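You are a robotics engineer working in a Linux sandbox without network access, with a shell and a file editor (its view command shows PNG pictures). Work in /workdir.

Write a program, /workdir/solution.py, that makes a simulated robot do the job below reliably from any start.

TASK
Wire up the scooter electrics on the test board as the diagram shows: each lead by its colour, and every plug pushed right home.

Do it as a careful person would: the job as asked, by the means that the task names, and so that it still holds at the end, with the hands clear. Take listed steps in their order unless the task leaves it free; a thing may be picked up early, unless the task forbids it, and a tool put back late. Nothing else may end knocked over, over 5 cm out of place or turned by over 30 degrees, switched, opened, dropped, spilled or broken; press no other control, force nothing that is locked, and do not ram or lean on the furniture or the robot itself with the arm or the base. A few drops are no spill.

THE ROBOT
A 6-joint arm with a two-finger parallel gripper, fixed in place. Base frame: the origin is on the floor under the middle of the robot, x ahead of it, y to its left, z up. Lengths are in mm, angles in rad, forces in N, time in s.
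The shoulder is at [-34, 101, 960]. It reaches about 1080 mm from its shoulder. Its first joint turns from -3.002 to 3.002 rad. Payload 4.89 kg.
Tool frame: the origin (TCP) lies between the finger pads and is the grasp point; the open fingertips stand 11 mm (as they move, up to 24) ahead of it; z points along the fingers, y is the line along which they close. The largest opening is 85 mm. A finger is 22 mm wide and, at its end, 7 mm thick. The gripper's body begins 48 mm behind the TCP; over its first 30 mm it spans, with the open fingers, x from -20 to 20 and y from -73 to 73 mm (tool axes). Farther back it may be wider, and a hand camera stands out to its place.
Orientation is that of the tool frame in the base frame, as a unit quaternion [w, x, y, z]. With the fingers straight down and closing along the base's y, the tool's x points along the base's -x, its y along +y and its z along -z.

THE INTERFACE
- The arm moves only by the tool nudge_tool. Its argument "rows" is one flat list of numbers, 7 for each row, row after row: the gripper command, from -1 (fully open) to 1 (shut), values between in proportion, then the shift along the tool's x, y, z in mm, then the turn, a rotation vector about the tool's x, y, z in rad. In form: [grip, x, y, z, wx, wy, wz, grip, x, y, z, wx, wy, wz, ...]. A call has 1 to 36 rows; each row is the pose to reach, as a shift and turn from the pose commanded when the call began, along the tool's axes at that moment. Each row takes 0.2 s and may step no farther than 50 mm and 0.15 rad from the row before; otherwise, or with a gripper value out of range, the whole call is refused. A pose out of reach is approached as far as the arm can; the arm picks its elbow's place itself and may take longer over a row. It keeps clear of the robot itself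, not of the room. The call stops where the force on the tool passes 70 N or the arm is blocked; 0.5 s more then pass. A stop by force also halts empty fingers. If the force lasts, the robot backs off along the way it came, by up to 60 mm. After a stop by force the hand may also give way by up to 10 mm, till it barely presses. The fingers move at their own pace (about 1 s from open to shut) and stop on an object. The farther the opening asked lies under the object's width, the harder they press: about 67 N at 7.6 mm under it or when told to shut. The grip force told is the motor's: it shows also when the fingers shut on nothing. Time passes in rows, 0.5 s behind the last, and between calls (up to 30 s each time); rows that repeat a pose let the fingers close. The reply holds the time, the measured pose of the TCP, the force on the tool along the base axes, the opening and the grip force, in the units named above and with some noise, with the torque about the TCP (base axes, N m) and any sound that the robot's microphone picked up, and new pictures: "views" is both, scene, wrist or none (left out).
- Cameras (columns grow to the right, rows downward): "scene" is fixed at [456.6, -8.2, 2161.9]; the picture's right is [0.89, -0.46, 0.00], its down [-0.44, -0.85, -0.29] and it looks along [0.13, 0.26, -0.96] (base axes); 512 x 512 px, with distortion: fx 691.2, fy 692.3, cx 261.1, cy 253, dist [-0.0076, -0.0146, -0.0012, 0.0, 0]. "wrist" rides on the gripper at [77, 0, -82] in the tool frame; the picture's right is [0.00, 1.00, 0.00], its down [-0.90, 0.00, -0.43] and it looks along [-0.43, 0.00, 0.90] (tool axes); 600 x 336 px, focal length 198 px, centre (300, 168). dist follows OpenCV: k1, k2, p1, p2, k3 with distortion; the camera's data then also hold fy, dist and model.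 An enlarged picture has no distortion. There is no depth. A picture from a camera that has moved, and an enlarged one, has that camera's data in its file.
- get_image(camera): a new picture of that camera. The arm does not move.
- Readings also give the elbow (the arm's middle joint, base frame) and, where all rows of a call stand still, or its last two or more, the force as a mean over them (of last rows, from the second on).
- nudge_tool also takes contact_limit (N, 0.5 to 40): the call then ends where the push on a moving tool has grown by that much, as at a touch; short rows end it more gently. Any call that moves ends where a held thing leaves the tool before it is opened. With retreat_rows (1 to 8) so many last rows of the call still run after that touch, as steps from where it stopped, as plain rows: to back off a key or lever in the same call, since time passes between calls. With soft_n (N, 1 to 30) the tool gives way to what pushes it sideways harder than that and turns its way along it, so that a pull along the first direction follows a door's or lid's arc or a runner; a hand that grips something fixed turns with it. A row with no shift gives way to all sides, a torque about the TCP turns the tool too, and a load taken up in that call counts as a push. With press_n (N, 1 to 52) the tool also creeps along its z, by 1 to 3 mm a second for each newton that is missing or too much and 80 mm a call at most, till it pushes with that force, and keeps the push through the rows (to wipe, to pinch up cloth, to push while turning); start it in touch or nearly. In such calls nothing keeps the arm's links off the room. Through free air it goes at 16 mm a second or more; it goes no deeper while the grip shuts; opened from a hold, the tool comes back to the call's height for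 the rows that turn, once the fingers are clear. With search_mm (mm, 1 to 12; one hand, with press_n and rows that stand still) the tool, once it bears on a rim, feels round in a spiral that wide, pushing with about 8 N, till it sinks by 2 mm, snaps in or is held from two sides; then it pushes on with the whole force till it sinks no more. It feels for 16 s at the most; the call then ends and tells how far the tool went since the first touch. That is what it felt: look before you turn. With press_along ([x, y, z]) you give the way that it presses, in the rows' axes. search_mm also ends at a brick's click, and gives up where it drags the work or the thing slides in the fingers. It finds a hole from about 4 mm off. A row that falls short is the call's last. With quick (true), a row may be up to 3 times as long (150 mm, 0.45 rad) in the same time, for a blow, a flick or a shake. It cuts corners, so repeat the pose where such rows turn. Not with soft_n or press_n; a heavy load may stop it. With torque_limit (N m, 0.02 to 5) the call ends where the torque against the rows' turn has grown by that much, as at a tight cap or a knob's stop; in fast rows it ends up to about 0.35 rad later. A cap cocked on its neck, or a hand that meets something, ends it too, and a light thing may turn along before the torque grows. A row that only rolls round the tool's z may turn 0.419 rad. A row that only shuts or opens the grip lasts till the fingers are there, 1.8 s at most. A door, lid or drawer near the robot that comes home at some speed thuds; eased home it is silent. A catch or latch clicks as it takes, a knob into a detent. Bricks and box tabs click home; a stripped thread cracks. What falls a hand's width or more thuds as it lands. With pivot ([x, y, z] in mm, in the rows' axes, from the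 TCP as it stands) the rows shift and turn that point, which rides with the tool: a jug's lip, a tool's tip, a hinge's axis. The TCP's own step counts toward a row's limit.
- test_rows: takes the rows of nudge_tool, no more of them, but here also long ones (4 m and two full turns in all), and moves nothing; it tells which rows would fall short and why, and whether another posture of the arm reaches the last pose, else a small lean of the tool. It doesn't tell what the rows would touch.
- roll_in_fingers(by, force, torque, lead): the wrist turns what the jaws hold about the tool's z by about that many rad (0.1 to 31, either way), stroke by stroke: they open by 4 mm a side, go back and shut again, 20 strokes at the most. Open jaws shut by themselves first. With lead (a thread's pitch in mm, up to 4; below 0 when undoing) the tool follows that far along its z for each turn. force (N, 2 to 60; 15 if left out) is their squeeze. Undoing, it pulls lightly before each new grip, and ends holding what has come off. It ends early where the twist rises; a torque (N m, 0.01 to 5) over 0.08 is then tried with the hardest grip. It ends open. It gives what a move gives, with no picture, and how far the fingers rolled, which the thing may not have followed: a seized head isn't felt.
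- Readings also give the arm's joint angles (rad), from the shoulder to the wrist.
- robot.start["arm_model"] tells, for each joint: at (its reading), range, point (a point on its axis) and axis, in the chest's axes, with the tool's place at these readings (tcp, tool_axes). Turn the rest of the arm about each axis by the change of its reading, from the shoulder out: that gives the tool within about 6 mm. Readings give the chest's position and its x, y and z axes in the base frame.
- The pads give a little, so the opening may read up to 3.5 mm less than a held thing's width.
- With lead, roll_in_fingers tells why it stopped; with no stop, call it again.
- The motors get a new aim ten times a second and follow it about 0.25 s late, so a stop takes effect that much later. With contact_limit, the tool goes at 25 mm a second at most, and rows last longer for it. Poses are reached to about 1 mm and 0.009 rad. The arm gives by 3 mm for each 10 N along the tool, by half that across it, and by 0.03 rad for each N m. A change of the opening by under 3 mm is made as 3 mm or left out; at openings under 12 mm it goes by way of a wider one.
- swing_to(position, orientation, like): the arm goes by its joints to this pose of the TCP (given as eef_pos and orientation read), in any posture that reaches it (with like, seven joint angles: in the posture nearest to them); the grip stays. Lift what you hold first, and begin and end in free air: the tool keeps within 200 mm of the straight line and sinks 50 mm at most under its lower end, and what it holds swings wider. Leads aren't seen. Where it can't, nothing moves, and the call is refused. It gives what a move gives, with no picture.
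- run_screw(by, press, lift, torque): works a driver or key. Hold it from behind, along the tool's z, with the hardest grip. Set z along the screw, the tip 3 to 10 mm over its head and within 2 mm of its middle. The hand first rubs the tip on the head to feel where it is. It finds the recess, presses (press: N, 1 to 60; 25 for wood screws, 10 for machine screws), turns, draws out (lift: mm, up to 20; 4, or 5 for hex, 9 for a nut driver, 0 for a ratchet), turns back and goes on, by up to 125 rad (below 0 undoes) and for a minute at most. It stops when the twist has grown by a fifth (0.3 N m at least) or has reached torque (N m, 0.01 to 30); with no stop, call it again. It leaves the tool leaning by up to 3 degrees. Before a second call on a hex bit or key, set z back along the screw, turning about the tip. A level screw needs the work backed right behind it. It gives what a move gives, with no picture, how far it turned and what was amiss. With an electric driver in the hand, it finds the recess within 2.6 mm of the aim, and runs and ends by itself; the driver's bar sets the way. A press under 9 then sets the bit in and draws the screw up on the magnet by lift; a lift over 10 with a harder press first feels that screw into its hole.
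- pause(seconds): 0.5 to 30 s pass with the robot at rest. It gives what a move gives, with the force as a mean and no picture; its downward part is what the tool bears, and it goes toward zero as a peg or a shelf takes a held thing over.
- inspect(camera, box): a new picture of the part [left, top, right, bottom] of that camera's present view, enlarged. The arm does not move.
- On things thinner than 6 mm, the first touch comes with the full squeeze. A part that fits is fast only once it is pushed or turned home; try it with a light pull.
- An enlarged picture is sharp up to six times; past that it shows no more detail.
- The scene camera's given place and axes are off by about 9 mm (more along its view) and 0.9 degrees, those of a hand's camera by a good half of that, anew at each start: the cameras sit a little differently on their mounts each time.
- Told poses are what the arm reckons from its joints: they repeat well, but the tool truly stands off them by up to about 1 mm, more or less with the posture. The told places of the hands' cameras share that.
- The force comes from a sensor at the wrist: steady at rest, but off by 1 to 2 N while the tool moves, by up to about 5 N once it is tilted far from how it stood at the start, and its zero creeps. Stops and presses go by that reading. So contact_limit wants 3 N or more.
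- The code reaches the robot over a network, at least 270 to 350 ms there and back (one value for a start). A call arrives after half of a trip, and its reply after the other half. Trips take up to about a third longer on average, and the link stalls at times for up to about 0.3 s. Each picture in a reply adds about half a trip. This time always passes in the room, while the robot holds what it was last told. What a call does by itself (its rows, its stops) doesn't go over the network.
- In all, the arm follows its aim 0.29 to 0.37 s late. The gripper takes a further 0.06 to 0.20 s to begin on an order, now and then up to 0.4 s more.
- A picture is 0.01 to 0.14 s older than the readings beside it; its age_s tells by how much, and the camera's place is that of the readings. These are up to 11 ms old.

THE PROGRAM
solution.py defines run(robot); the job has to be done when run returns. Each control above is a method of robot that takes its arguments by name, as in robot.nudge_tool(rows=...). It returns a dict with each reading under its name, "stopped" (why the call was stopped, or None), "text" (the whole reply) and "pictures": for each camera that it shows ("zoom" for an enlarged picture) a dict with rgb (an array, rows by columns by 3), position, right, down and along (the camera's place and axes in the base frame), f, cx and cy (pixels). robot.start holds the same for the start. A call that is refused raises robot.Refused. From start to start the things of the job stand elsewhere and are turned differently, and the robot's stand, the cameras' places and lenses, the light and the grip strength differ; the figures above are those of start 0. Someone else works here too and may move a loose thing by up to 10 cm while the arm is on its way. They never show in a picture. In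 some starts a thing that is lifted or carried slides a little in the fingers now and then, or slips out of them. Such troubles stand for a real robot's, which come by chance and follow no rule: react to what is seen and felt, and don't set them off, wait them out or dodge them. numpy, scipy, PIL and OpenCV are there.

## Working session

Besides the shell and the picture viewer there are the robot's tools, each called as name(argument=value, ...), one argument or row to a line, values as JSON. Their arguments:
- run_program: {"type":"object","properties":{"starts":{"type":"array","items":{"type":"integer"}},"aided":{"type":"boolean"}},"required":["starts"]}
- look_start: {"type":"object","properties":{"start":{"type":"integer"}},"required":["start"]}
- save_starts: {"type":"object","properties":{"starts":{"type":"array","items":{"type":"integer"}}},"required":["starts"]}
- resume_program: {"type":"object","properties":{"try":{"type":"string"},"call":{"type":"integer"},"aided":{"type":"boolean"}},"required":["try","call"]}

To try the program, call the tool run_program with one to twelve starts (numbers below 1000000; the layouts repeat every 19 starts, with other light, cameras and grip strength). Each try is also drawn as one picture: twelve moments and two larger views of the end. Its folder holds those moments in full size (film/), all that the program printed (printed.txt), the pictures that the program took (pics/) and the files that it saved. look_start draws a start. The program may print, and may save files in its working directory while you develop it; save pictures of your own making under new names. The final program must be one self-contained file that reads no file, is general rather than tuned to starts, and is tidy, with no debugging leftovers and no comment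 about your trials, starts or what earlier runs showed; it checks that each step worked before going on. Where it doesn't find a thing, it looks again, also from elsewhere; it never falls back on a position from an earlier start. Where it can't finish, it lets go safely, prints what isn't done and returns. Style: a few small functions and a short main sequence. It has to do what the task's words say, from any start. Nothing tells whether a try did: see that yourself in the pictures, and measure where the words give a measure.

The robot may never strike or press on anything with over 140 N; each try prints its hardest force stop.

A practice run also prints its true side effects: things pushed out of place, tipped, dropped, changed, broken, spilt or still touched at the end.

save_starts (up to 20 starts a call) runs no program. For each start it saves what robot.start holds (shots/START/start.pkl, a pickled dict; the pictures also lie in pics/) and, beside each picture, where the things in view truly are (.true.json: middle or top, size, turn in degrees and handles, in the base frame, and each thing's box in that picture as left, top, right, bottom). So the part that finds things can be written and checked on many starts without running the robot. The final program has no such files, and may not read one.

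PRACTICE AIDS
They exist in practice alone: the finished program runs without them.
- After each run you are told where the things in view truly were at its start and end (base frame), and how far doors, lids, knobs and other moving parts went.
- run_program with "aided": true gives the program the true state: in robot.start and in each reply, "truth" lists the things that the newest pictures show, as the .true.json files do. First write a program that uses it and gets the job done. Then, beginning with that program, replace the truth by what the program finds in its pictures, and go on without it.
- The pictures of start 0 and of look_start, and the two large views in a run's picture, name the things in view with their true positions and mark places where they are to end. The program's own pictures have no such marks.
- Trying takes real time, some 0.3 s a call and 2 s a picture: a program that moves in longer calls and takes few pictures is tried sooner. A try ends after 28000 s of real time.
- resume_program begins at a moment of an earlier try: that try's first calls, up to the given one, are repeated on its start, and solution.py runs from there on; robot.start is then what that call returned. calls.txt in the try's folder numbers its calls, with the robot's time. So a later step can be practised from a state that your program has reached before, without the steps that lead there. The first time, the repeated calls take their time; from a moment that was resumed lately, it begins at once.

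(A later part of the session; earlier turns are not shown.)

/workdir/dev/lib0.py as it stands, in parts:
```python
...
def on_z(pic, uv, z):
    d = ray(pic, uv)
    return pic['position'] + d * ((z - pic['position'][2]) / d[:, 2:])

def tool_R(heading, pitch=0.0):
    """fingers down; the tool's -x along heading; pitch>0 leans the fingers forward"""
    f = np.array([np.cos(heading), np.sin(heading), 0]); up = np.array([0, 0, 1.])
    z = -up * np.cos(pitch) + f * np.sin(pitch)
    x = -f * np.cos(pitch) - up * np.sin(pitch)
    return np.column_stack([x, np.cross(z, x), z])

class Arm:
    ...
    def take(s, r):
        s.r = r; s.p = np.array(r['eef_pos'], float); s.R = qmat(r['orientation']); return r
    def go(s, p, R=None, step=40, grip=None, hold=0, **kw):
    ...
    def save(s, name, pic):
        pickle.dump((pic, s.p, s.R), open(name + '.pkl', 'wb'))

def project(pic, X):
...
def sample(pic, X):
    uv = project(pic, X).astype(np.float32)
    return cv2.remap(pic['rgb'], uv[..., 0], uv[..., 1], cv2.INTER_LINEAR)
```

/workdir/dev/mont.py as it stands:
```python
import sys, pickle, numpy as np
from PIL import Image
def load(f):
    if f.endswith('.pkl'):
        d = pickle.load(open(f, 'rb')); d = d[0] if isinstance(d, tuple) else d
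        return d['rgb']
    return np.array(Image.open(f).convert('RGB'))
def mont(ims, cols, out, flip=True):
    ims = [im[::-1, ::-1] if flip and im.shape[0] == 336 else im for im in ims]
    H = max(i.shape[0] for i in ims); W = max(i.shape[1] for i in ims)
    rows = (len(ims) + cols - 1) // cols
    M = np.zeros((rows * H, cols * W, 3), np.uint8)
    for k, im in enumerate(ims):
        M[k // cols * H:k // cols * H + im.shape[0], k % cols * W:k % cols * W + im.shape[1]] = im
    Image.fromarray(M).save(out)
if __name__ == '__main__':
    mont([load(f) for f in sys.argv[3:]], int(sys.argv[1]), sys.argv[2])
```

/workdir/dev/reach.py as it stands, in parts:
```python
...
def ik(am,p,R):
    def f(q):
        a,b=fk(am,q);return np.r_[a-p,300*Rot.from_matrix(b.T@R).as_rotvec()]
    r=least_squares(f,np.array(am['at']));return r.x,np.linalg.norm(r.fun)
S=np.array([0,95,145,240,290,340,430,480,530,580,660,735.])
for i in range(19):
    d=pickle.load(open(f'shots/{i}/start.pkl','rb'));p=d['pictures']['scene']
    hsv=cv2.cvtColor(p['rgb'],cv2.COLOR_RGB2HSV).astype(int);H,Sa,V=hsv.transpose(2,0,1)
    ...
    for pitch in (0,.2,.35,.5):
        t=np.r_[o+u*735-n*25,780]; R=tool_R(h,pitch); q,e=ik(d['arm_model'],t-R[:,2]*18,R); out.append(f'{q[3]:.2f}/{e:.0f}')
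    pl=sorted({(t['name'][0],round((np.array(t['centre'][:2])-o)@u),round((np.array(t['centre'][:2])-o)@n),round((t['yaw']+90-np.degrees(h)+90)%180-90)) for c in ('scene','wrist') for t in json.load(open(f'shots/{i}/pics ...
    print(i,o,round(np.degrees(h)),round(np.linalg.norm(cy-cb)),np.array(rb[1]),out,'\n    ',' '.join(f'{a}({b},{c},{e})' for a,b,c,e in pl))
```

View /workdir/tmp/a.png

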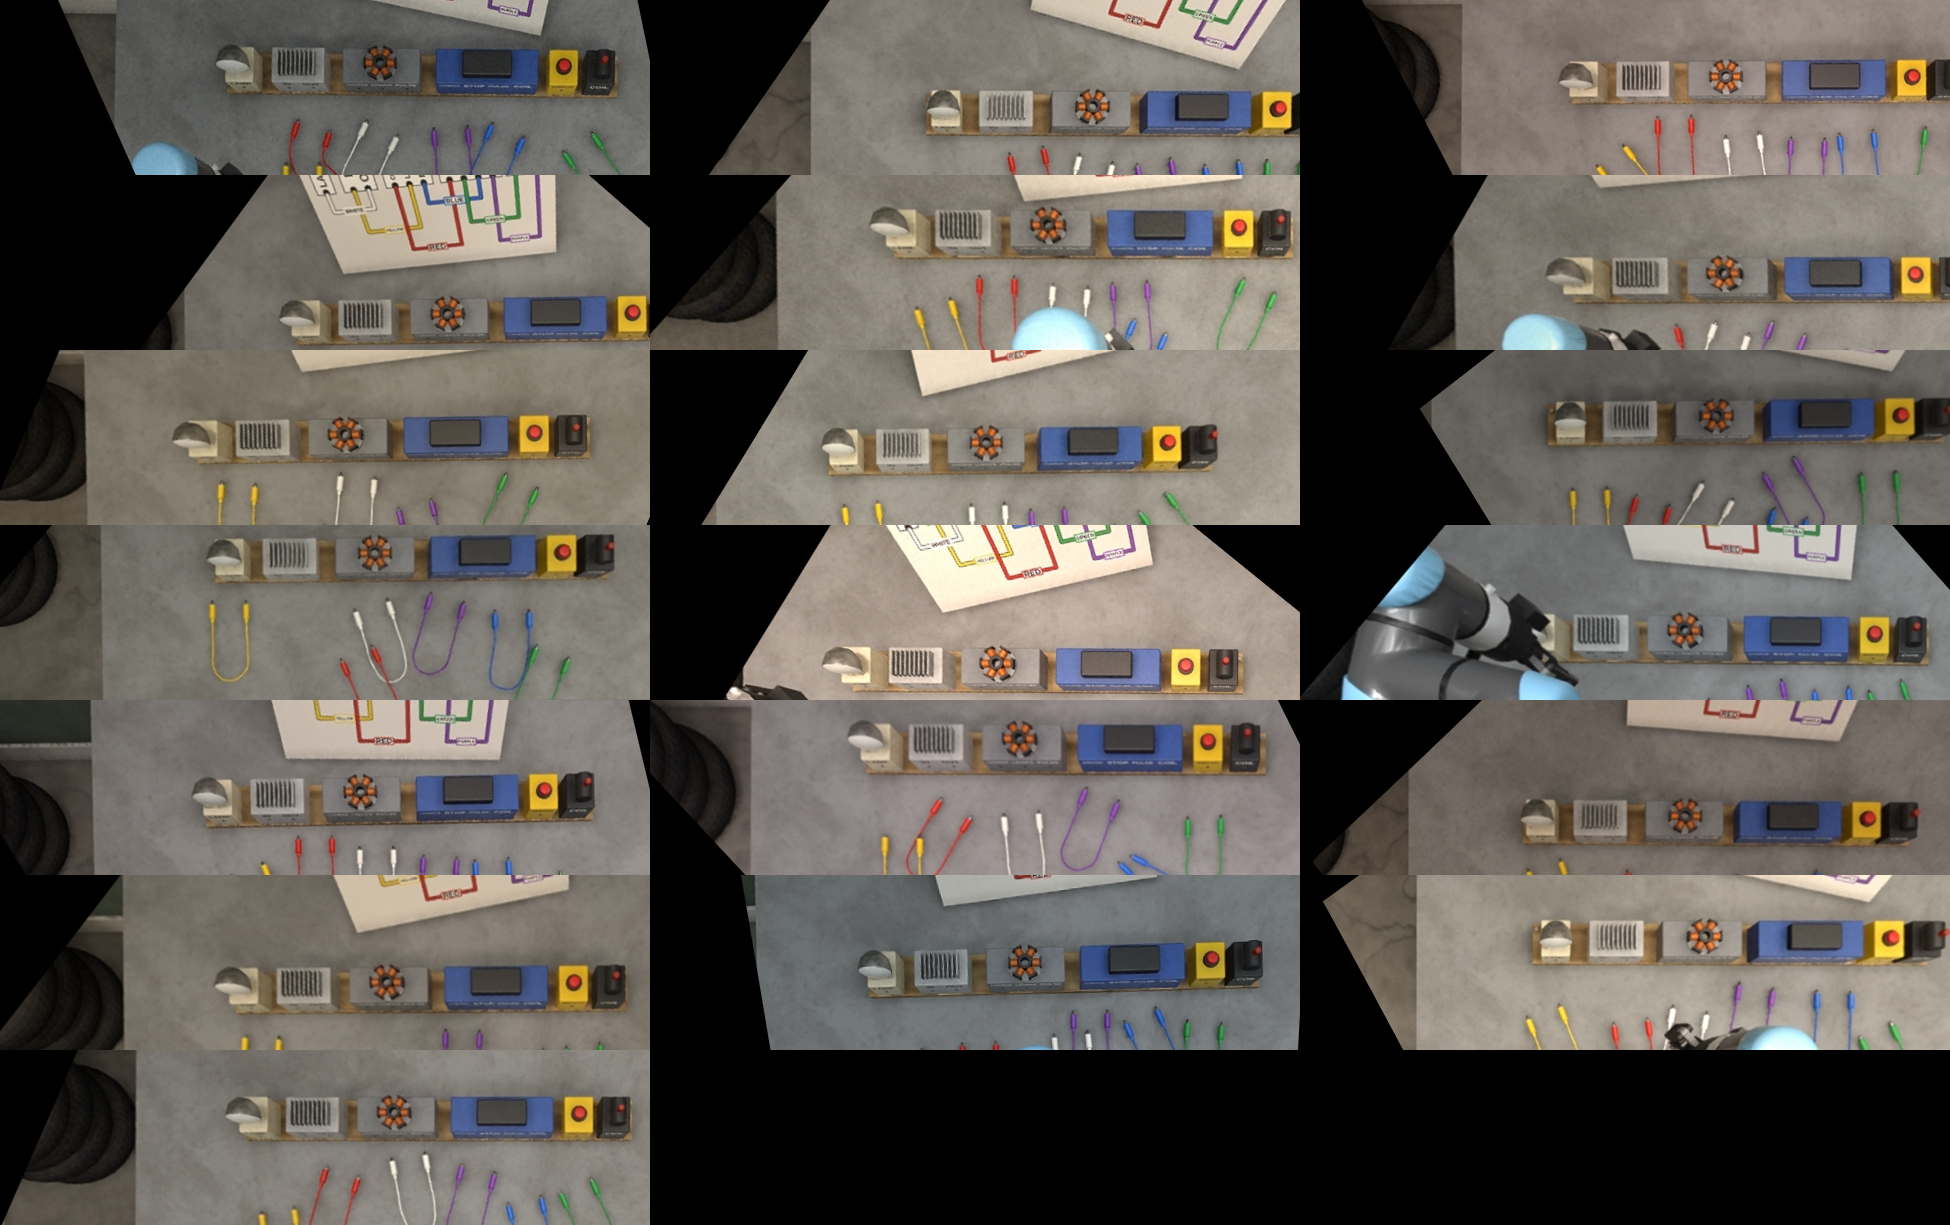

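```bash
cd /workdir; cat > dev/fb.py <<'EOF'
def rough_board(pic, z=812):
    step = 4.0
    hsv = cv2.cvtColor(pic['rgb'], cv2.COLOR_RGB2HSV).astype(int); H, S, V = hsv.transpose(2, 0, 1)
    cls = np.dstack([(H > 104) & (H < 125) & (S > 100) & (V > 35), (H > 18) & (H < 33) & (S > 160) & (V > 80),
                     (H > 5) & (H < 16) & (S > 130) & (V > 70)]).astype(np.float32)
    mid = on_z(pic, [pic['cx'], pic['cy']], z)[0]
    g = np.arange(-900, 900, step); a, b = np.meshgrid(g, g)
    best = (0,)
    def tryh(h):
        n = np.array([np.cos(h), np.sin(h), 0]); u = np.array([n[1], -n[0], 0])
        m = sample(dict(pic, rgb=cls), mid + a[..., None] * u + b[..., None] * n)
        box = lambda c, w, d, s: np.roll(cv2.blur(m[..., c], (int(w / step) | 1, int(d / step) | 1)), -int(round(s / step)), 1)
        sc = np.sqrt(box(0, 204, 68, 0)) * np.sqrt(box(1, 52, 60, 155)) * np.sqrt(box(2, 60, 60, -215) + .02)
        sc = np.nan_to_num(sc); i = np.unravel_index(sc.argmax(), sc.shape)
        return sc[i], h, mid + (a[i] - 505) * u + (b[i] - 25) * n
    best = max((tryh(h) for h in np.radians(np.arange(-180, 180, 4))), key=lambda t: t[0])
    return max((tryh(h) for h in best[1] + np.radians(np.arange(-3, 3.1, .5))), key=lambda t: t[0])
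EOF
cat > dev/reach2.py <<'EOF'
src=open('dev/reach.py').read()
exec(src[:src.index('for i in range(19)')]);exec(open('dev/fb.py').read())
import time
B={}
for i in range(19):
    d=pickle.load(open(f'shots/{i}/start.pkl','rb'));p=d['pictures']['scene']
    t0=time.time();sc,h,o=rough_board(p);o=o[:2];n=np.array([np.cos(h),np.sin(h)]);u=np.array([n[1],-n[0]]);B[i]=(o,h)
    out=[]
    for pitch in (0,.2,.35,.5,.65):
        t=np.r_[o+u*735-n*15,780]; R=tool_R(h,pitch); q,e=ik(d['arm_model'],t-R[:,2]*18,R); out.append(f'{q[3]:.2f}/{e:.0f}')
    pl=sorted({(t['name'][0],round((np.array(t['centre'][:2])-o)@u),round((np.array(t['centre'][:2])-o)@n),round((t['yaw']+90-np.degrees(h)+90)%180-90)) for c in ('scene','wrist') for t in json.load(open(f'shots/{i}/pics/000_{c}.true.json'))['things'] if 'plug' in t['name']},key=lambda a:a[1])
    print(i,round(sc,2),round(time.time()-t0,1),o,round(np.degrees(h),1),out,'\n    ',' '.join(f'{a}({b},{c},{e})' for a,b,c,e in pl))
pickle.dump(B,open('tmp/boards.pkl','wb'))
EOF
python3 dev/reach2.py 2>&1 | grep -v Warn
```

```text
0 0.43 2.8 [489.77 679.79] 39.5 ['0.56/0', '0.87/0', '1.03/0', '1.16/0', '1.25/0'] 
     y(80,-204,6) r(89,-110,-12) y(151,-197,6) r(159,-124,-12) w(234,-94,-20) w(301,-117,-20) p(387,-97,10) p(458,-83,10) b(500,-70,-16) b(569,-92,-18)
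1 0.42 2.8 [507.97 519.28] 42.5 ['-0.00/9', '-0.51/0', '0.71/0', '0.86/0', '0.96/0'] 
     y(34,-169,-10) y(104,-182,-10) r(140,-95,14) r(210,-77,14) w(279,-89,-12) w(351,-103,-12) p(410,-105,12) p(481,-88,12) b(553,-100,12) b(624,-86,12)
2 0.32 2.7 [518.68 572.19] 45.0 ['-0.00/35', '-0.00/6', '0.43/0', '0.64/0', '0.78/0'] 
     y(0,-135,37) y(57,-92,37) r(118,-36,2) r(190,-34,2) w(266,-78,7) w(337,-69,7) p(403,-81,-2) p(475,-84,-2) b(509,-73,6) b(580,-65,6)
3 0.44 2.8 [462.89 454.38] 44.5 ['0.34/0', '0.67/0', '0.83/0', '0.95/0', '1.03/0'] 
     y(-36,-148,-32) y(26,-185,-32) r(75,-107,10) r(145,-92,10) w(257,-127,-6) w(329,-135,-6) p(370,-93,-6) p(442,-100,-6) b(522,-144,8) b(593,-136,8)
4 0.47 2.7 [540.64 668.44] 40.0 ['-0.00/18', '0.44/0', '0.70/0', '-0.87/0', '0.98/0'] 
     y(53,-189,21) y(120,-164,21) r(171,-113,4) r(243,-108,4) w(323,-117,0) w(395,-117,0) p(449,-103,8) b(493,-174,-19) p(520,-94,8) b(559,-197,-19)
5 0.43 2.8 [493.18 540.88] 44.0 ['-0.00/8', '0.52/0', '0.73/0', '0.87/0', '0.97/0'] 
     y(68,-213,-16) r(124,-127,14) r(194,-108,14) w(263,-100,-19) w(331,-124,-19) p(379,-98,-20) p(447,-123,-20) b(530,-153,-29) b(593,-189,-29) g(699,-155,-26)
6 0.31 2.8 [396.31 672.34] 45.0 ['0.81/0', '1.04/0', '1.18/0', '1.29/0', '1.38/0'] 
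     y(-11,-80,-5) y(61,-87,-5) r(204,-177,-9) w(244,-66,-6) r(276,-187,-9) w(315,-74,-6) p(371,-140,14) b(413,-187,0) p(441,-123,14) b(485,-190,-1)
7 0.43 2.6 [368.73 686.45] 44.0 ['1.01/0', '1.21/0', '1.34/0', '1.44/0', '1.52/0'] 
     y(8,-98,7) y(79,-89,7) r(160,-140,-23) r(226,-168,-23) w(281,-94,3) w(352,-91,3) p(410,-104,5) p(482,-98,5) b(525,-152,12) b(595,-138,12)
8 0.42 2.5 [521.6  607.53] 44.0 ['0.00/32', '0.00/1', '0.51/0', '0.71/0', '0.84/0'] 
     y(11,-124,2) y(83,-122,2) r(141,-137,-16) r(209,-157,-16) w(275,-106,-29) w(338,-141,-29) p(421,-86,29) b(429,-161,-16) p(485,-52,29) b(497,-181,-17)
9 0.43 2.5 [519.06 717.02] 44.0 ['0.00/40', '0.00/7', '0.45/0', '0.68/0', '0.82/0'] 
     y(-68,-101,1) y(4,-100,1) r(215,-220,24) w(240,-114,18) r(280,-190,24) w(309,-92,18) p(390,-78,-15) p(460,-97,-15) b(530,-116,2) b(603,-114,2)
10 0.05 2.6 [331.02 594.2 ] 43.0 ['1.28/0', '1.44/0', '1.54/0', '1.63/0', '1.69/0'] 
     y(-65,-152,14) y(5,-134,14) r(196,-154,-18) w(209,-69,-1) r(264,-176,-18) w(281,-71,-1) p(343,-87,18) p(411,-65,18) b(489,-122,-27) b(553,-155,-27)
11 0.46 2.5 [437.52 603.92] 40.5 ['0.89/0', '1.10/0', '1.23/0', '1.33/0', '1.41/0'] 
     y(-43,-104,-4) y(29,-108,-4) r(173,-204,38) r(231,-161,38) w(292,-159,36) w(351,-117,36) p(425,-86,16) p(494,-67,16) b(562,-82,10) b(633,-70,10)
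12 0.44 2.4 [408.59 654.13] 43.5 ['0.85/0', '1.07/0', '1.21/0', '1.31/0', '1.40/0'] 
     y(30,-138,22) y(97,-111,22) r(166,-56,2) r(238,-54,2) w(297,-79,0) w(370,-78,0) p(434,-95,-4) p(506,-99,-4) b(547,-104,4) b(618,-100,4)
13 0.5 2.6 [517.02 725.79] 39.0 ['0.18/0', '0.70/0', '0.89/0', '1.04/0', '1.14/0'] 
     y(2,-192,5) y(74,-188,6) r(100,-104,-26) r(165,-135,-26) w(245,-124,12) w(316,-110,12) p(400,-50,-16) p(469,-70,-16) b(505,-191,53) b(532,-169,68)
14 0.43 2.6 [404.11 585.21] 43.5 ['0.91/0', '1.11/0', '1.23/0', '1.33/0', '1.41/0'] 
     y(-5,-89,20) y(62,-66,20) r(137,-106,16) r(206,-85,16) w(291,-145,26) w(356,-115,26) p(434,-88,-14) p(503,-105,-14) b(544,-92,16) b(614,-73,16)
15 0.45 2.7 [433.97 597.02] 41.5 ['0.85/0', '1.07/0', '1.20/0', '1.30/0', '1.38/0'] 
     y(-15,-112,0) y(56,-111,0) r(132,-183,20) r(200,-160,20) w(311,-155,0) w(382,-155,0) p(411,-78,2) p(483,-75,2) b(560,-131,20) b(628,-105,20)
16 0.41 2.7 [430.17 630.27] 45.0 ['0.61/0', '0.89/0', '1.04/0', '1.15/0', '1.24/0'] 
     y(-7,-178,27) y(57,-147,27) r(134,-139,1) r(207,-137,1) w(333,-125,5) p(373,-77,0) w(405,-119,5) p(446,-77,0) b(490,-99,22) b(557,-71,22)
17 0.42 2.7 [513.57 634.43] 43.5 ['-0.00/23', '0.33/0', '0.62/0', '0.80/0', '0.92/0'] 
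     y(-67,-159,22) y(-1,-131,22) r(111,-168,10) r(182,-157,10) w(230,-128,-10) w(301,-140,-10) p(368,-76,-8) p(440,-86,-8) b(536,-89,2) b(608,-87,2)
18 0.45 2.7 [496.48 641.55] 44.0 ['-0.00/15', '0.47/0', '0.71/0', '0.87/0', '0.98/0'] 
     y(-12,-195,10) y(59,-183,10) r(119,-93,-16) r(189,-113,-16) w(269,-74,12) w(339,-60,12) p(413,-84,-13) p(483,-100,-13) b(522,-166,14) b(592,-149,14)
```

```bash
cd /workdir; cat >> dev/lib0.py <<'EOF'

def fix(pic, cal):
    C = np.column_stack([pic['right'], pic['down'], pic['along']]); D = C @ Rot.from_rotvec(cal[3:6]).as_matrix(); k = pic['f'] / 198.3
    return dict(pic, position=pic['position'] + C @ cal[:3], right=D[:, 0], down=D[:, 1], along=D[:, 2], f=pic['f'] * (1 + cal[6]), cx=pic['cx'] + cal[7] * k, cy=pic['cy'] + cal[8] * k)
CAL0 = np.array([1.766, 2.879, -11.263, 0.004, -0.002, -0.001, 0.004, -1.265, -1.355])
EOF
cat > dev/e3.py <<'EOF'
def run(robot):
    a = Arm(robot)
    c = np.array([566, 440, 746.5]); h = np.radians(20); f = np.array([np.cos(h), np.sin(h), 0])
    R = tool_R(h, 0)
    a.go(c + [0, 0, 150], R)
    r = a.go(c + f * 70 + [0, 0, 130], tool_R(h, -.2), hold=2)
    r = a.go(c + f * 30 + [0, 0, 45], tool_R(h, 0), hold=2, views='wrist')
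    uv = project(fix(r['pictures']['wrist'], CAL0), c)
    r = robot.inspect(camera='wrist', box=[int(uv[0] - 80), int(uv[1] - 45), int(uv[0] + 80), int(uv[1] + 45)]); a.save('top', r['pictures']['zoom'])
    R = tool_R(h, .35)
    g = c - f * 3
    r = a.go(g - R[:, 2] * 55, R, grip=0.2, hold=6, views='wrist'); print(r['text']); a.save('w0', r['pictures']['wrist'])
    r = robot.inspect(camera='wrist', box=[200, 150, 400, 262]); a.save('z0', r['pictures']['zoom'])
    r = a.go(g - R[:, 2] * 10, R, step=5, contact_limit=5, views='wrist'); print(r['text']); a.save('w1', r['pictures']['wrist'])
    r = a.go(a.p + [0, 0, 3], R, hold=1); print(r['text'])
    r = a.go(a.p, R, grip=1, hold=5, views='wrist'); print(r['text']); a.save('w2', r['pictures']['wrist'])
    r = robot.inspect(camera='wrist', box=[200, 150, 400, 262]); a.save('z2', r['pictures']['zoom'])
    r = a.go(a.p + [0, 0, 35], R, step=10, hold=2, views='wrist'); print(r['text']); a.save('w3', r['pictures']['wrist'])
    r = robot.inspect(camera='wrist', box=[200, 150, 400, 262]); a.save('z3', r['pictures']['zoom'])
    print([t for t in r['truth'] if t['name'] == 'white plug'])
EOF
cat dev/lib0.py dev/e3.py > solution.py
```

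```text
(no output)
```

run_program(
  starts=[0],
  aided=true,
)

```text
start 0: the program ran to its end; ended at 21 s after 12 calls; force stops 0; side effects: wi white lead a is still touched; picture: runs/005_start0/film.png
truly, at the start (base frame, mm): yellow lead middle [344.0, 398.0, 741.0]; yellow plug middle [383.0, 488.0, 746.0], turned -44.0 degrees; yellow plug middle [434.0, 438.0, 746.0], turned -44.0 degrees; red lead middle [425.0, 446.0, 743.0]; red plug middle [462.0, 541.0, 746.0], turned -62.0 degrees; red plug middle [495.0, 478.0, 746.0], turned -62.0 degrees; white lead middle [492.0, 375.0, 743.0]; white plug middle [566.0, 440.0, 746.0], turned -70.0 degrees; white plug middle [591.0, 373.0, 746.0], turned -70.0 degrees; purple lead middle [630.0, 226.0, 744.0]; purple plug middle [661.0, 320.0, 746.0], turned -40.0 degrees; purple plug middle [717.0, 274.0, 747.0], turned -40.0 degrees; blue lead middle [682.0, 181.0, 743.0]; blue plug middle [754.0, 249.0, 746.0], turned -67.0 degrees; blue plug middle [781.0, 182.0, 746.0], turned -68.0 degrees; green lead middle [853.0, -8.0, 743.0]
truly, at the end (base frame, mm): yellow lead middle [344.0, 398.0, 741.0]; yellow plug middle [434.0, 438.0, 747.0], turned -44.0 degrees; red lead middle [425.0, 446.0, 743.0]; red plug middle [462.0, 541.0, 747.0], turned -62.0 degrees; red plug middle [495.0, 478.0, 747.0], turned -62.0 degrees; white lead middle [493.0, 376.0, 754.0]; white plug middle [566.0, 441.0, 782.0], turned -70.0 degrees; white plug middle [591.0, 371.0, 746.0], turned -70.0 degrees; purple lead middle [630.0, 226.0, 744.0]; purple plug middle [661.0, 320.0, 746.0], turned -40.0 degrees; purple plug middle [717.0, 274.0, 747.0], turned -40.0 degrees; blue lead middle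 [682.0, 181.0, 743.0]; blue plug middle [754.0, 249.0, 746.0], turned -67.0 degrees; blue plug middle [781.0, 182.0, 746.0], turned -68.0 degrees; green lead middle [853.0, -8.0, 743.0]; green plug middle [834.0, 89.0, 746.0], turned -10.0 degrees
 [0.03, 0.04, -0.01]
finger_gap: 34.4
gripper_force: 0.0
joint angles: [0.545, 0.595, 0.0, 1.93, 2.864, 1.635, 0.183]
elbow: [259.9, 129.0, 1312.1]
joints allow a turn about the tool's z of: [2.793, -3.142]
chest position: [-0.1, 0.0, 960.0]
chest axes: [[1.0, 0.0, 0.0], [0.0, 1.0, 0.0], [0.0, 0.0, 1.0]]
t: 13.3
eef_pos: [557.3, 436.9, 765.0]
orientation: [0.174, -0.167, 0.97, 0.03]
contact_force: [0.4, -0.6, 1.7]
torque: [0.08, 0.07, 0.0]
finger_gap: 34.4
gripper_force: 0.1
joint angles: [0.543, 0.681, 0.0, 1.902, 2.932, 1.641, 0.19]
elbow: [285.0, 144.2, 1289.8]
joints allow a turn about the tool's z of: [2.793, -3.142]
chest position: [-0.1, 0.0, 960.0]
chest axes: [[1.0, 0.0, 0.0], [0.0, 1.0, 0.0], [0.0, 0.0, 1.0]]
stopped in row 9: the force on the tool changed by as much as was asked; the commanded pose now lies on the row's line, as far along as the tool got
t: 14.9
eef_pos: [556.5, 437.1, 767.9]
orientation: [0.168, -0.172, 0.97, 0.03]
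contact_force: [0.2, -0.5, 0.0]
torque: [0.06, 0.04, 0.01]
finger_gap: 34.4
gripper_force: 0.1
joint angles: [0.541, 0.672, 0.0, 1.899, 2.908, 1.635, 0.18]
elbow: [283.0, 142.1, 1293.0]
joints allow a turn about the tool's z of: [2.793, -3.142]
chest position: [-0.1, 0.0, 960.0]
chest axes: [[1.0, 0.0, 0.0], [0.0, 1.0, 0.0], [0.0, 0.0, 1.0]]
t: 17.1
eef_pos: [556.1, 437.1, 767.6]
orientation: [0.174, -0.172, 0.969, 0.03]
contact_force: [0.3, -0.8, -0.1]
mean force: [0.01, -0.69, -0.03]
torque: [0.07, 0.03, 0.02]
finger_gap: 12.9
gripper_force: 66.8
joint angles: [0.543, 0.674, 0.0, 1.906, 2.929, 1.639, 0.18]
elbow: [282.9, 142.8, 1291.9]
joints allow a turn about the tool's z of: [2.793, -3.142]
chest position: [-0.1, 0.0, 960.0]
chest axes: [[1.0, 0.0, 0.0], [0.0, 1.0, 0.0], [0.0, 0.0, 1.0]]
t: 20.1
eef_pos: [556.2, 437.0, 803.0]
orientation: [0.171, -0.171, 0.97, 0.033]
contact_force: [0.6, -0.1, -0.4]
mean force: [0.3, -0.38, -0.23]
torque: [0.01, 0.05, 0.0]
finger_gap: 12.9
gripper_force: 66.5
joint angles: [0.541, 0.6, 0.0, 1.901, 2.847, 1.63, 0.18]
elbow: [261.9, 129.0, 1311.1]
joints allow a turn about the tool's z of: [2.793, -3.142]
chest position: [-0.1, 0.0, 960.0]
chest axes: [[1.0, 0.0, 0.0], [0.0, 1.0, 0.0], [0.0, 0.0, 1.0]]
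[{'name': 'white plug', 'centre': [566.0, 441.0, 782.0], 'size': [13.0, 13.0, 48.0], 'yaw': -70.0, 'tilt': 90, 'foot_top_z': [775.0, 788.0]}, {'name': 'white plug', 'centre': [591.0, 371.0, 746.0], 'size': [13.0, 13.0, 48.0], 'yaw': -70.0, 'tilt': 90, 'foot_top_z': [739.0, 754.0]}]
```

```bash
cd /workdir; D=$(ls -d runs/* | tail -1); grep -v -E "chest|elbow|joint" $D/printed.txt; cat $D/calls.txt; python3 dev/mont.py 3 tmp/a.png $D/top.pkl $D/w0.pkl $D/z0.pkl $D/w1.pkl $D/w2.pkl $D/z2.pkl $D/w3.pkl $D/z3.pkl
```

```text
t: 9.9
eef_pos: [545.6, 432.6, 797.9]
orientation: [0.169, -0.172, 0.97, 0.03]
contact_force: [0.3, -0.5, -0.1]
mean force: [0.37, -0.48, 0.17]
torque: [0.03, 0.04, -0.01]
finger_gap: 34.4
gripper_force: 0.0
t: 13.3
eef_pos: [557.3, 436.9, 765.0]
orientation: [0.174, -0.167, 0.97, 0.03]
contact_force: [0.4, -0.6, 1.7]
torque: [0.08, 0.07, 0.0]
finger_gap: 34.4
gripper_force: 0.1
stopped in row 9: the force on the tool changed by as much as was asked; the commanded pose now lies on the row's line, as far along as the tool got
t: 14.9
eef_pos: [556.5, 437.1, 767.9]
orientation: [0.168, -0.172, 0.97, 0.03]
contact_force: [0.2, -0.5, 0.0]
torque: [0.06, 0.04, 0.01]
finger_gap: 34.4
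gripper_force: 0.1
t: 17.1
eef_pos: [556.1, 437.1, 767.6]
orientation: [0.174, -0.172, 0.969, 0.03]
contact_force: [0.3, -0.8, -0.1]
mean force: [0.01, -0.69, -0.03]
torque: [0.07, 0.03, 0.02]
finger_gap: 12.9
gripper_force: 66.8
t: 20.1
eef_pos: [556.2, 437.0, 803.0]
orientation: [0.171, -0.171, 0.97, 0.033]
contact_force: [0.6, -0.1, -0.4]
mean force: [0.3, -0.38, -0.23]
torque: [0.01, 0.05, 0.0]
finger_gap: 12.9
gripper_force: 66.5
[{'name': 'white plug', 'centre': [566.0, 441.0, 782.0], 'size': [13.0, 13.0, 48.0], 'yaw': -70.0, 'tilt': 90, 'foot_top_z': [775.0, 788.0]}, {'name': 'white plug', 'centre': [591.0, 371.0, 746.0], 'size': [13.0, 13.0, 48.0], 'yaw': -70.0, 'tilt': 90, 'foot_top_z': [739.0, 754.0]}]
1 2.5 s nudge_tool
2 4.3 s nudge_tool
3 6.3 s nudge_tool
4 6.9 s inspect
5 9.9 s nudge_tool
6 10.4 s inspect
7 13.3 s nudge_tool
8 14.9 s nudge_tool
9 17.1 s nudge_tool
10 17.7 s inspect
11 20.1 s nudge_tool
12 20.6 s inspect
```

View /workdir/tmp/a.png

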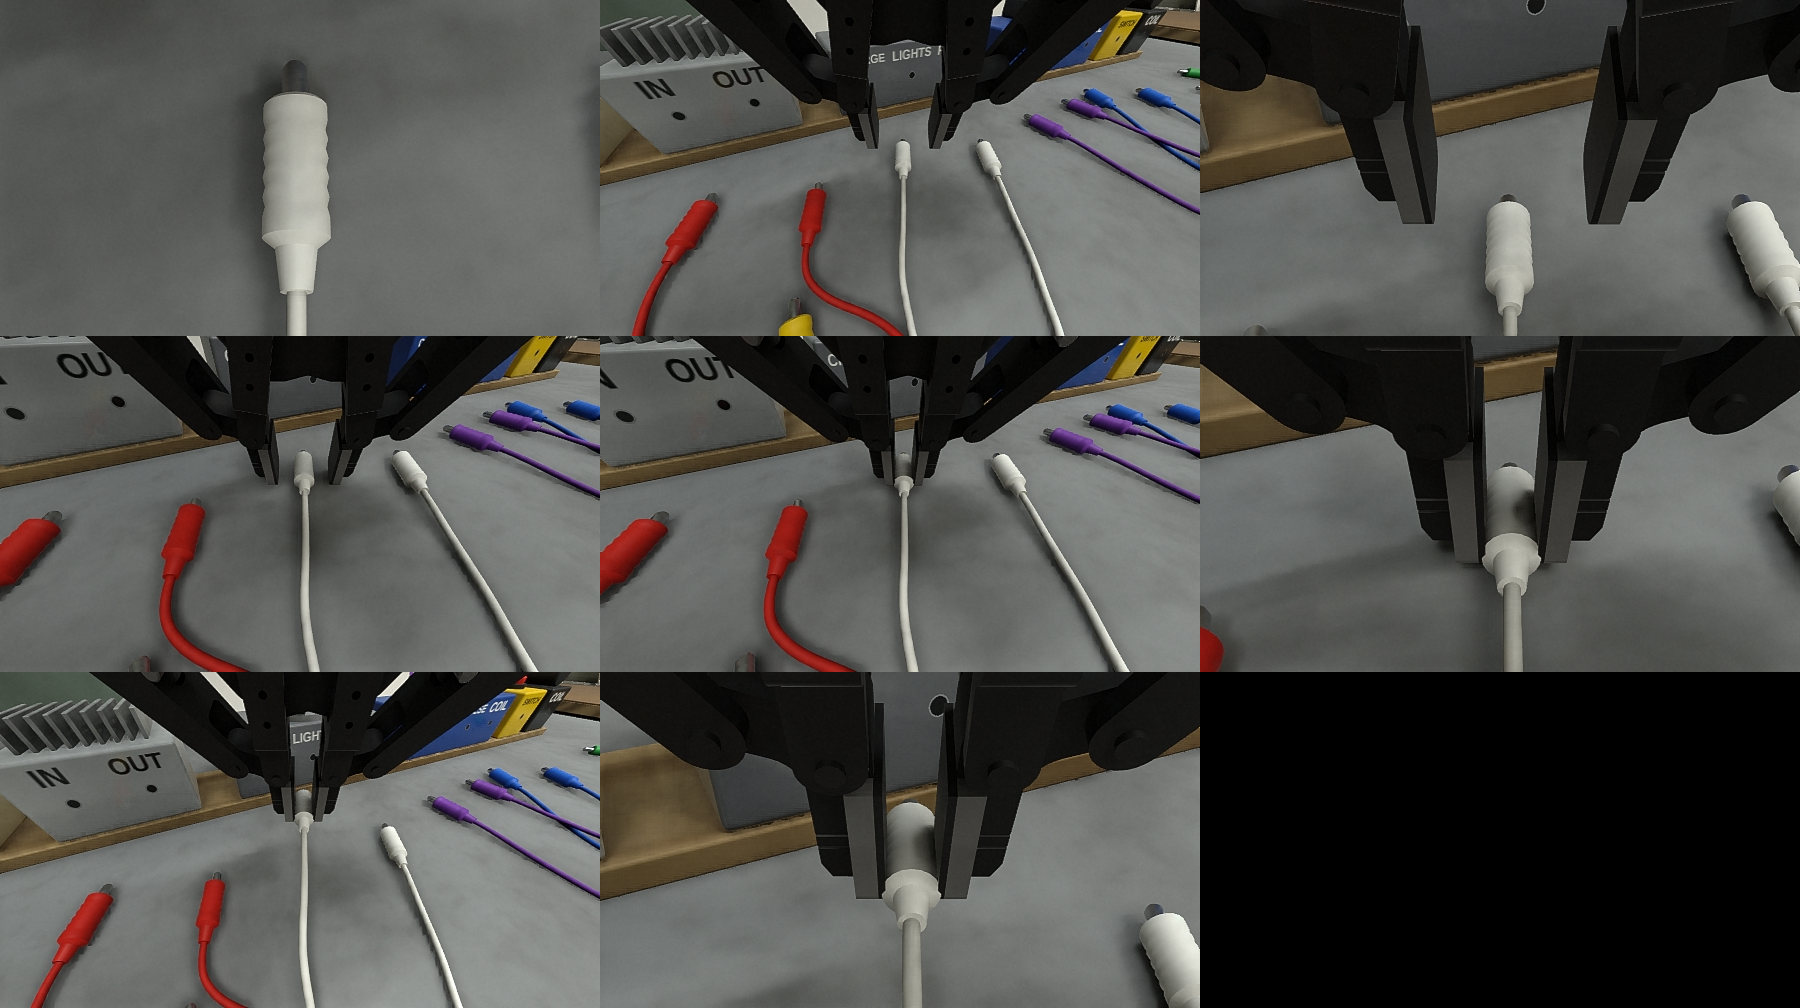

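```bash
cd /workdir; cat > dev/t2.py <<'EOF'
exec(open('dev/lib0.py').read())
from PIL import Image
pic,p,R=pickle.load(open('runs/005_start0/top.pkl','rb'));pic=fix(pic,CAL0)
c = np.array([566, 440, 746.5]); h = np.radians(20); f = np.array([np.cos(h), np.sin(h), 0]);l=np.array([-f[1],f[0],0])
a,b=np.meshgrid(np.arange(-35,35,.05),np.arange(-12,12,.05))
im=sample(pic,c+a[...,None]*f+b[...,None]*l)
for x in range(-35,35):
    cv2.line(im,(int((x+35)*20),0),(int((x+35)*20),30 if x%5==0 else 10),(255,0,0),1)
    if x%5==0: cv2.putText(im,str(x),(int((x+35)*20),45),0,.5,(255,255,0))
for y in range(-12,12): cv2.line(im,(0,(y+12)*20),(30 if y%5==0 else 10,(y+12)*20),(255,0,0),1)
Image.fromarray(im).save('tmp/a.png'); print((pic['position']-c)@np.c_[f,l,[0,0,1]])
EOF
python3 dev/t2.py
cat > dev/e4.py <<'EOF'
def show(r): print(r['t'], r['eef_pos'], r['contact_force'], r.get('mean force'), r['torque'], r['finger_gap'], r['stopped'], [l for l in r['text'].split('\n') if not l.startswith(('t:','eef','orient','contact_f','mean f','torque','finger','gripper_f','joint','elbow','chest'))])
def run(robot):
    a = Arm(robot); a.grip = 1
    o = np.array([445.8, 665.7, 781.6]); h = .786; n = np.array([np.cos(h), np.sin(h), 0]); u = np.array([n[1], -n[0], 0])
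    off = a.R.T @ (np.array([566, 440.5, 782]) - a.p)
    R = tool_R(h, .35); s = o + u * 144.8
    at = lambda d: s - n * (24 + d) - R @ off
    a.go(at(30), R, step=20); r = a.go(at(8), R, step=10, hold=2); r = a.go(at(8), R, hold=2, views='wrist'); show(r); print(at(8))
    r = robot.inspect(camera='wrist', box=[200, 150, 400, 262]); a.save('z0', r['pictures']['zoom'])
    def step(d):
        return a.take(robot.nudge_tool(rows=[1., *[float(v) for v in R.T @ n * d], 0, 0, 0] * 3))
    step(6)
    for k in range(22):
        r = step(1.0); show(r); print('   depth', ((a.p - at(0)) @ np.c_[n, u, [0, 0, 1]]).round(1), 'F', (np.array(r['contact_force']) @ np.c_[n, u, [0, 0, 1]]).round(1))
        if k % 4 == 3: r = robot.inspect(camera='wrist', box=[200, 150, 400, 262]); a.save(f'z1_{k:02d}', r['pictures']['zoom'])
        if np.array(a.r['contact_force']) @ n < -45: break
    r = a.go(a.p, R, grip=.3, hold=4, views='wrist'); show(r)
    r = a.go(a.p + [0, 0, 30] - n * 5, R, step=10, views='wrist'); show(r)
    r = a.go(a.p + [0, 0, 20] + u * 40, tool_R(h + .6, .1), grip=-1, step=10, views='wrist'); show(r); a.save('z2', r['pictures']['wrist'])
    uv = project(fix(r['pictures']['wrist'], CAL0), s - n * 10)
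    r = robot.inspect(camera='wrist', box=[int(uv[0] - 60), int(uv[1] - 34), int(uv[0] + 60), int(uv[1] + 34)]); a.save('z3', r['pictures']['zoom'])
    print([t for t in r['truth'] if t['name'] == 'white plug'], s)
EOF
cat dev/lib0.py dev/e4.py > solution.py
```

```text
[-49.68917379   2.55975495 138.6913287 ]
```

View /workdir/tmp/a.png

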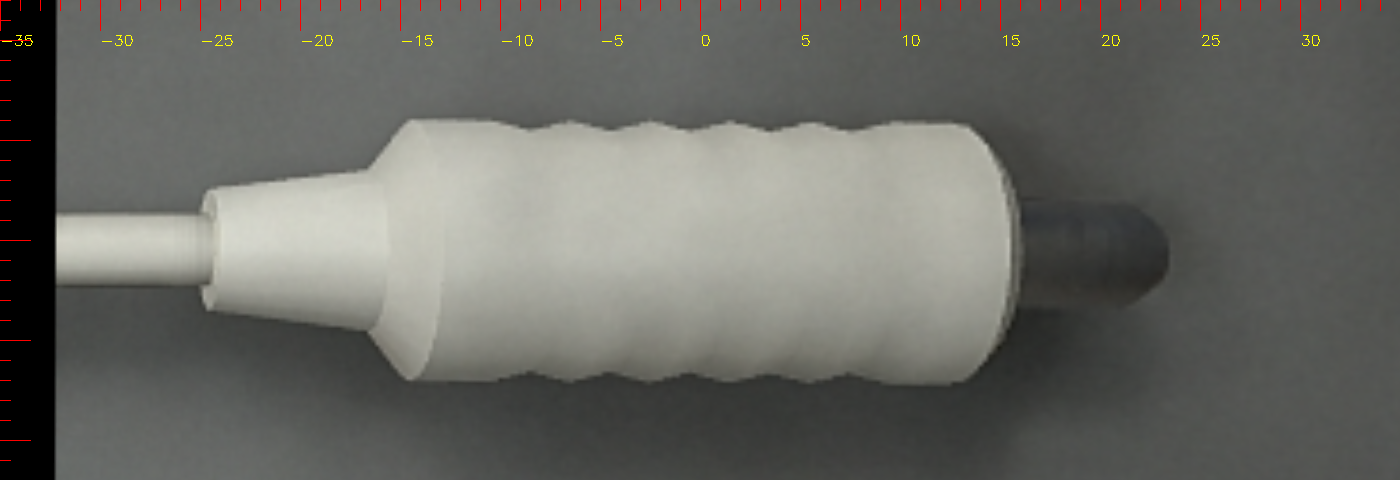

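resume_program(
  try="005_start0",
  call=11,
  aided=true,
)

```text
start 0: the program ran to its end; ended at 75 s after 36 calls; force stops 0; side effects: none; picture: runs/006_start0/film.png
truly, at the start (base frame, mm): yellow lead middle [344.0, 398.0, 741.0]; yellow plug middle [383.0, 488.0, 746.0], turned -44.0 degrees; yellow plug middle [434.0, 438.0, 746.0], turned -44.0 degrees; red lead middle [425.0, 446.0, 743.0]; red plug middle [462.0, 541.0, 746.0], turned -62.0 degrees; red plug middle [495.0, 478.0, 746.0], turned -62.0 degrees; white lead middle [492.0, 375.0, 743.0]; white plug middle [566.0, 440.0, 746.0], turned -70.0 degrees; white plug middle [591.0, 373.0, 746.0], turned -70.0 degrees; purple lead middle [630.0, 226.0, 744.0]; purple plug middle [661.0, 320.0, 746.0], turned -40.0 degrees; purple plug middle [717.0, 274.0, 747.0], turned -40.0 degrees; blue lead middle [682.0, 181.0, 743.0]; blue plug middle [754.0, 249.0, 746.0], turned -67.0 degrees; blue plug middle [781.0, 182.0, 746.0], turned -68.0 degrees; green lead middle [853.0, -8.0, 743.0]
truly, at the end (base frame, mm): yellow lead middle [344.0, 398.0, 741.0]; yellow plug middle [383.0, 488.0, 746.0], turned -44.0 degrees; yellow plug middle [434.0, 438.0, 747.0], turned -44.0 degrees; red lead middle [425.0, 446.0, 743.0]; red plug middle [462.0, 541.0, 747.0], turned -62.0 degrees; red plug middle [495.0, 478.0, 747.0], turned -62.0 degrees; white lead middle [487.0, 442.0, 757.0]; white plug middle [539.0, 554.0, 782.0], turned -45.0 degrees; purple lead middle [630.0, 226.0, 744.0]; purple plug middle [661.0, 320.0, 746.0], turned -40.0 degrees; purple plug middle [717.0, 274.0, 747.0], turned -40.0 degrees; blue lead middle [682.0, 181.0, 743.0]; blue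 plug middle [754.0, 249.0, 746.0], turned -67.0 degrees; blue plug middle [781.0, 182.0, 746.0], turned -68.0 degrees; green lead middle [853.0, -8.0, 743.0]; green plug middle [834.0, 89.0, 746.0], turned -10.0 degrees
5.4 [528.4, 543.0, 803.1] [-2.9, -8.9, 1.1] [-2.95, -8.38, 0.68] [-0.08, 0.1, -0.11] 12.9 None []
   depth [5.9 0.5 0.4] F [-8.3  4.2  1.1]
47.2 [528.7, 543.3, 803.0] [-2.4, -8.0, 0.6] [-3.03, -8.53, 0.59] [-0.1, 0.1, -0.11] 12.9 None []
   depth [6.3 0.5 0.3] F [-7.4  4.   0.6]
48.8 [529.0, 543.8, 803.2] [-3.8, -10.0, 1.0] [-3.9, -10.0, 1.06] [-0.15, 0.08, -0.14] 12.9 None []
   depth [6.9 0.4 0.5] F [-9.8  4.4  1. ]
51.0 [530.1, 544.9, 803.0] [-2.1, -8.9, 0.9] [-2.3, -9.15, 0.9] [-0.22, 0.06, -0.18] 12.9 None []
   depth [8.4 0.4 0.3] F [-7.8  4.8  0.9]
52.6 [530.6, 545.4, 803.0] [-2.6, -8.2, 1.3] [-2.36, -8.65, 1.28] [-0.25, 0.05, -0.17] 12.9 None ['heard: snap']
   depth [9.1 0.4 0.3] F [-7.6  4.   1.3]
54.2 [531.5, 546.3, 803.2] [-2.7, -9.1, 2.0] [-2.7, -8.84, 1.74] [-0.14, 0.06, -0.14] 12.9 None []
   depth [10.4  0.4  0.5] F [-8.3  4.5  2. ]
55.9 [531.8, 546.5, 803.2] [-3.2, -10.0, 2.2] [-3.02, -9.53, 2.16] [-0.14, 0.08, -0.1] 12.9 None []
   depth [10.7  0.4  0.5] F [-9.3  4.8  2.2]
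58.1 [531.8, 546.5, 803.2] [-5.3, -13.3, 2.9] [-5.24, -12.84, 2.82] [-0.22, 0.14, -0.08] 12.9 None []
   depth [10.7  0.4  0.5] F [-13.2   5.6   2.9]
59.7 [531.9, 546.5, 803.3] [-9.2, -14.7, 3.7] [-8.73, -14.95, 3.51] [-0.28, 0.15, -0.09] 12.9 None []
   depth [10.8  0.5  0.6] F [-16.9   3.9   3.7]
61.3 [531.9, 546.6, 803.3] [-10.4, -17.8, 4.3] [-10.27, -17.11, 3.89] [-0.27, 0.22, -0.06] 12.9 None []
   depth [10.9  0.4  0.6] F [-19.9   5.2   4.3]
62.9 [531.9, 546.6, 803.3] [-10.3, -17.4, 4.0] [-10.4, -17.53, 3.97] [-0.32, 0.22, -0.06] 12.9 None []
   depth [10.9  0.4  0.6] F [-19.6   5.    4. ]
65.1 [532.1, 546.6, 803.2] [-11.6, -19.9, 2.3] [-11.67, -20.05, 2.45] [-0.4, 0.25, -0.05] 12.9 None []
   depth [11.   0.6  0.5] F [-22.3   5.9   2.3]
66.7 [532.2, 546.7, 803.3] [-15.8, -22.4, 2.9] [-15.67, -22.16, 2.9] [-0.39, 0.31, -0.04] 12.9 None []
   depth [11.2  0.6  0.6] F [-27.    4.7   2.9]
69.6 [535.3, 551.0, 803.8] [-6.3, -6.2, 1.3] [-5.49, -5.85, 1.25] [-0.17, 0.13, 0.0] 30.0 None []
71.6 [533.0, 549.0, 833.7] [1.1, -0.5, -0.2] None [0.05, 0.13, 0.03] 30.0 None []
74.0 [561.7, 520.9, 853.6] [-0.3, 0.2, -0.5] None [-0.05, -0.05, -0.02] 85.1 None []
[{'name': 'white plug', 'centre': [539.0, 554.0, 782.0], 'size': [13.0, 13.0, 48.0], 'yaw': -45.0, 'tilt': 90, 'foot_top_z': [775.0, 789.0]}, {'name': 'white plug', 'centre': [591.0, 376.0, 747.0], 'size': [13.0, 13.0, 48.0], 'yaw': -99.0, 'tilt': 90, 'foot_top_z': [739.0, 754.0]}] [548.25066485 563.37257811 781.6       ]
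```

```bash
cd /workdir; D=$(ls -d runs/* | tail -1); echo $D; cat $D/printed.txt;  python3 dev/mont.py 3 tmp/b.png $D/z*.pkl
```

```text
runs/006_start0
25.9 [518.8, 533.4, 802.8] [0.5, -0.4, 0.1] [0.47, -0.44, 0.04] [0.0, 0.05, -0.02] 12.9 None []
[518.23956714 533.54437673 802.69915855]
29.8 [523.0, 539.0, 802.7] [0.5, -0.4, 0.4] [0.21, -0.32, 0.24] [0.01, 0.08, 0.0] 12.9 None []
   depth [-0.8 -0.5  0. ] F [0.1 0.6 0.4]
31.4 [523.5, 539.9, 802.5] [0.4, -0.3, 0.0] [0.36, -0.25, 0.0] [0.0, 0.06, -0.01] 12.9 None []
   depth [ 0.2 -0.8 -0.2] F [0.1 0.5 0. ]
33.1 [524.7, 539.5, 802.8] [0.3, -0.1, -0.3] [0.38, 0.02, -0.21] [-0.02, 0.04, 0.01] 12.9 None []
   depth [0.8 0.4 0.1] F [ 0.1  0.3 -0.3]
34.7 [525.7, 540.2, 802.9] [0.5, -2.3, -0.6] [0.64, -2.2, -0.56] [-0.04, 0.04, -0.06] 12.9 None []
   depth [2.  0.6 0.2] F [-1.3  2.  -0.6]
36.8 [526.1, 540.6, 802.9] [0.0, -3.1, -0.3] [0.1, -2.93, -0.33] [0.03, 0.05, -0.04] 12.9 None []
   depth [2.5 0.6 0.2] F [-2.2  2.2 -0.3]
38.4 [526.5, 541.0, 803.1] [-0.5, -3.9, -0.2] [-0.48, -3.38, -0.28] [0.04, 0.06, -0.03] 12.9 None []
   depth [3.1 0.6 0.4] F [-3.1  2.4 -0.2]
40.1 [527.0, 541.7, 803.1] [-1.3, -5.5, 0.3] [-1.01, -5.21, 0.3] [-0.02, 0.04, -0.08] 12.9 None []
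   depth [4.  0.4 0.4] F [-4.8  3.   0.3]
41.7 [527.5, 542.2, 803.1] [-1.8, -5.9, 0.3] [-1.42, -5.74, 0.39] [-0.06, 0.04, -0.1] 12.9 None []
   depth [4.7 0.4 0.4] F [-5.4  2.9  0.3]
43.8 [527.8, 542.4, 803.1] [-2.0, -6.6, 0.8] [-1.99, -6.52, 0.47] [-0.08, 0.1, -0.08] 12.9 None []
   depth [5.  0.5 0.4] F [-6.1  3.2  0.8]
45.4 [528.4, 543.0, 803.1] [-2.9, -8.9, 1.1] [-2.95, -8.38, 0.68] [-0.08, 0.1, -0.11] 12.9 None []
   depth [5.9 0.5 0.4] F [-8.3  4.2  1.1]
47.2 [528.7, 543.3, 803.0] [-2.4, -8.0, 0.6] [-3.03, -8.53, 0.59] [-0.1, 0.1, -0.11] 12.9 None []
   depth [6.3 0.5 0.3] F [-7.4  4.   0.6]
48.8 [529.0, 543.8, 803.2] [-3.8, -10.0, 1.0] [-3.9, -10.0, 1.06] [-0.15, 0.08, -0.14] 12.9 None []
   depth [6.9 0.4 0.5] F [-9.8  4.4  1. ]
51.0 [530.1, 544.9, 803.0] [-2.1, -8.9, 0.9] [-2.3, -9.15, 0.9] [-0.22, 0.06, -0.18] 12.9 None []
   depth [8.4 0.4 0.3] F [-7.8  4.8  0.9]
52.6 [530.6, 545.4, 803.0] [-2.6, -8.2, 1.3] [-2.36, -8.65, 1.28] [-0.25, 0.05, -0.17] 12.9 None ['heard: snap']
   depth [9.1 0.4 0.3] F [-7.6  4.   1.3]
54.2 [531.5, 546.3, 803.2] [-2.7, -9.1, 2.0] [-2.7, -8.84, 1.74] [-0.14, 0.06, -0.14] 12.9 None []
   depth [10.4  0.4  0.5] F [-8.3  4.5  2. ]
55.9 [531.8, 546.5, 803.2] [-3.2, -10.0, 2.2] [-3.02, -9.53, 2.16] [-0.14, 0.08, -0.1] 12.9 None []
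   depth [10.7  0.4  0.5] F [-9.3  4.8  2.2]
58.1 [531.8, 546.5, 803.2] [-5.3, -13.3, 2.9] [-5.24, -12.84, 2.82] [-0.22, 0.14, -0.08] 12.9 None []
   depth [10.7  0.4  0.5] F [-13.2   5.6   2.9]
59.7 [531.9, 546.5, 803.3] [-9.2, -14.7, 3.7] [-8.73, -14.95, 3.51] [-0.28, 0.15, -0.09] 12.9 None []
   depth [10.8  0.5  0.6] F [-16.9   3.9   3.7]
61.3 [531.9, 546.6, 803.3] [-10.4, -17.8, 4.3] [-10.27, -17.11, 3.89] [-0.27, 0.22, -0.06] 12.9 None []
   depth [10.9  0.4  0.6] F [-19.9   5.2   4.3]
62.9 [531.9, 546.6, 803.3] [-10.3, -17.4, 4.0] [-10.4, -17.53, 3.97] [-0.32, 0.22, -0.06] 12.9 None []
   depth [10.9  0.4  0.6] F [-19.6   5.    4. ]
65.1 [532.1, 546.6, 803.2] [-11.6, -19.9, 2.3] [-11.67, -20.05, 2.45] [-0.4, 0.25, -0.05] 12.9 None []
   depth [11.   0.6  0.5] F [-22.3   5.9   2.3]
66.7 [532.2, 546.7, 803.3] [-15.8, -22.4, 2.9] [-15.67, -22.16, 2.9] [-0.39, 0.31, -0.04] 12.9 None []
   depth [11.2  0.6  0.6] F [-27.    4.7   2.9]
69.6 [535.3, 551.0, 803.8] [-6.3, -6.2, 1.3] [-5.49, -5.85, 1.25] [-0.17, 0.13, 0.0] 30.0 None []
71.6 [533.0, 549.0, 833.7] [1.1, -0.5, -0.2] None [0.05, 0.13, 0.03] 30.0 None []
74.0 [561.7, 520.9, 853.6] [-0.3, 0.2, -0.5] None [-0.05, -0.05, -0.02] 85.1 None []
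[{'name': 'white plug', 'centre': [539.0, 554.0, 782.0], 'size': [13.0, 13.0, 48.0], 'yaw': -45.0, 'tilt': 90, 'foot_top_z': [775.0, 789.0]}, {'name': 'white plug', 'centre': [591.0, 376.0, 747.0], 'size': [13.0, 13.0, 48.0], 'yaw': -99.0, 'tilt': 90, 'foot_top_z': [739.0, 754.0]}] [548.25066485 563.37257811 781.6       ]
```

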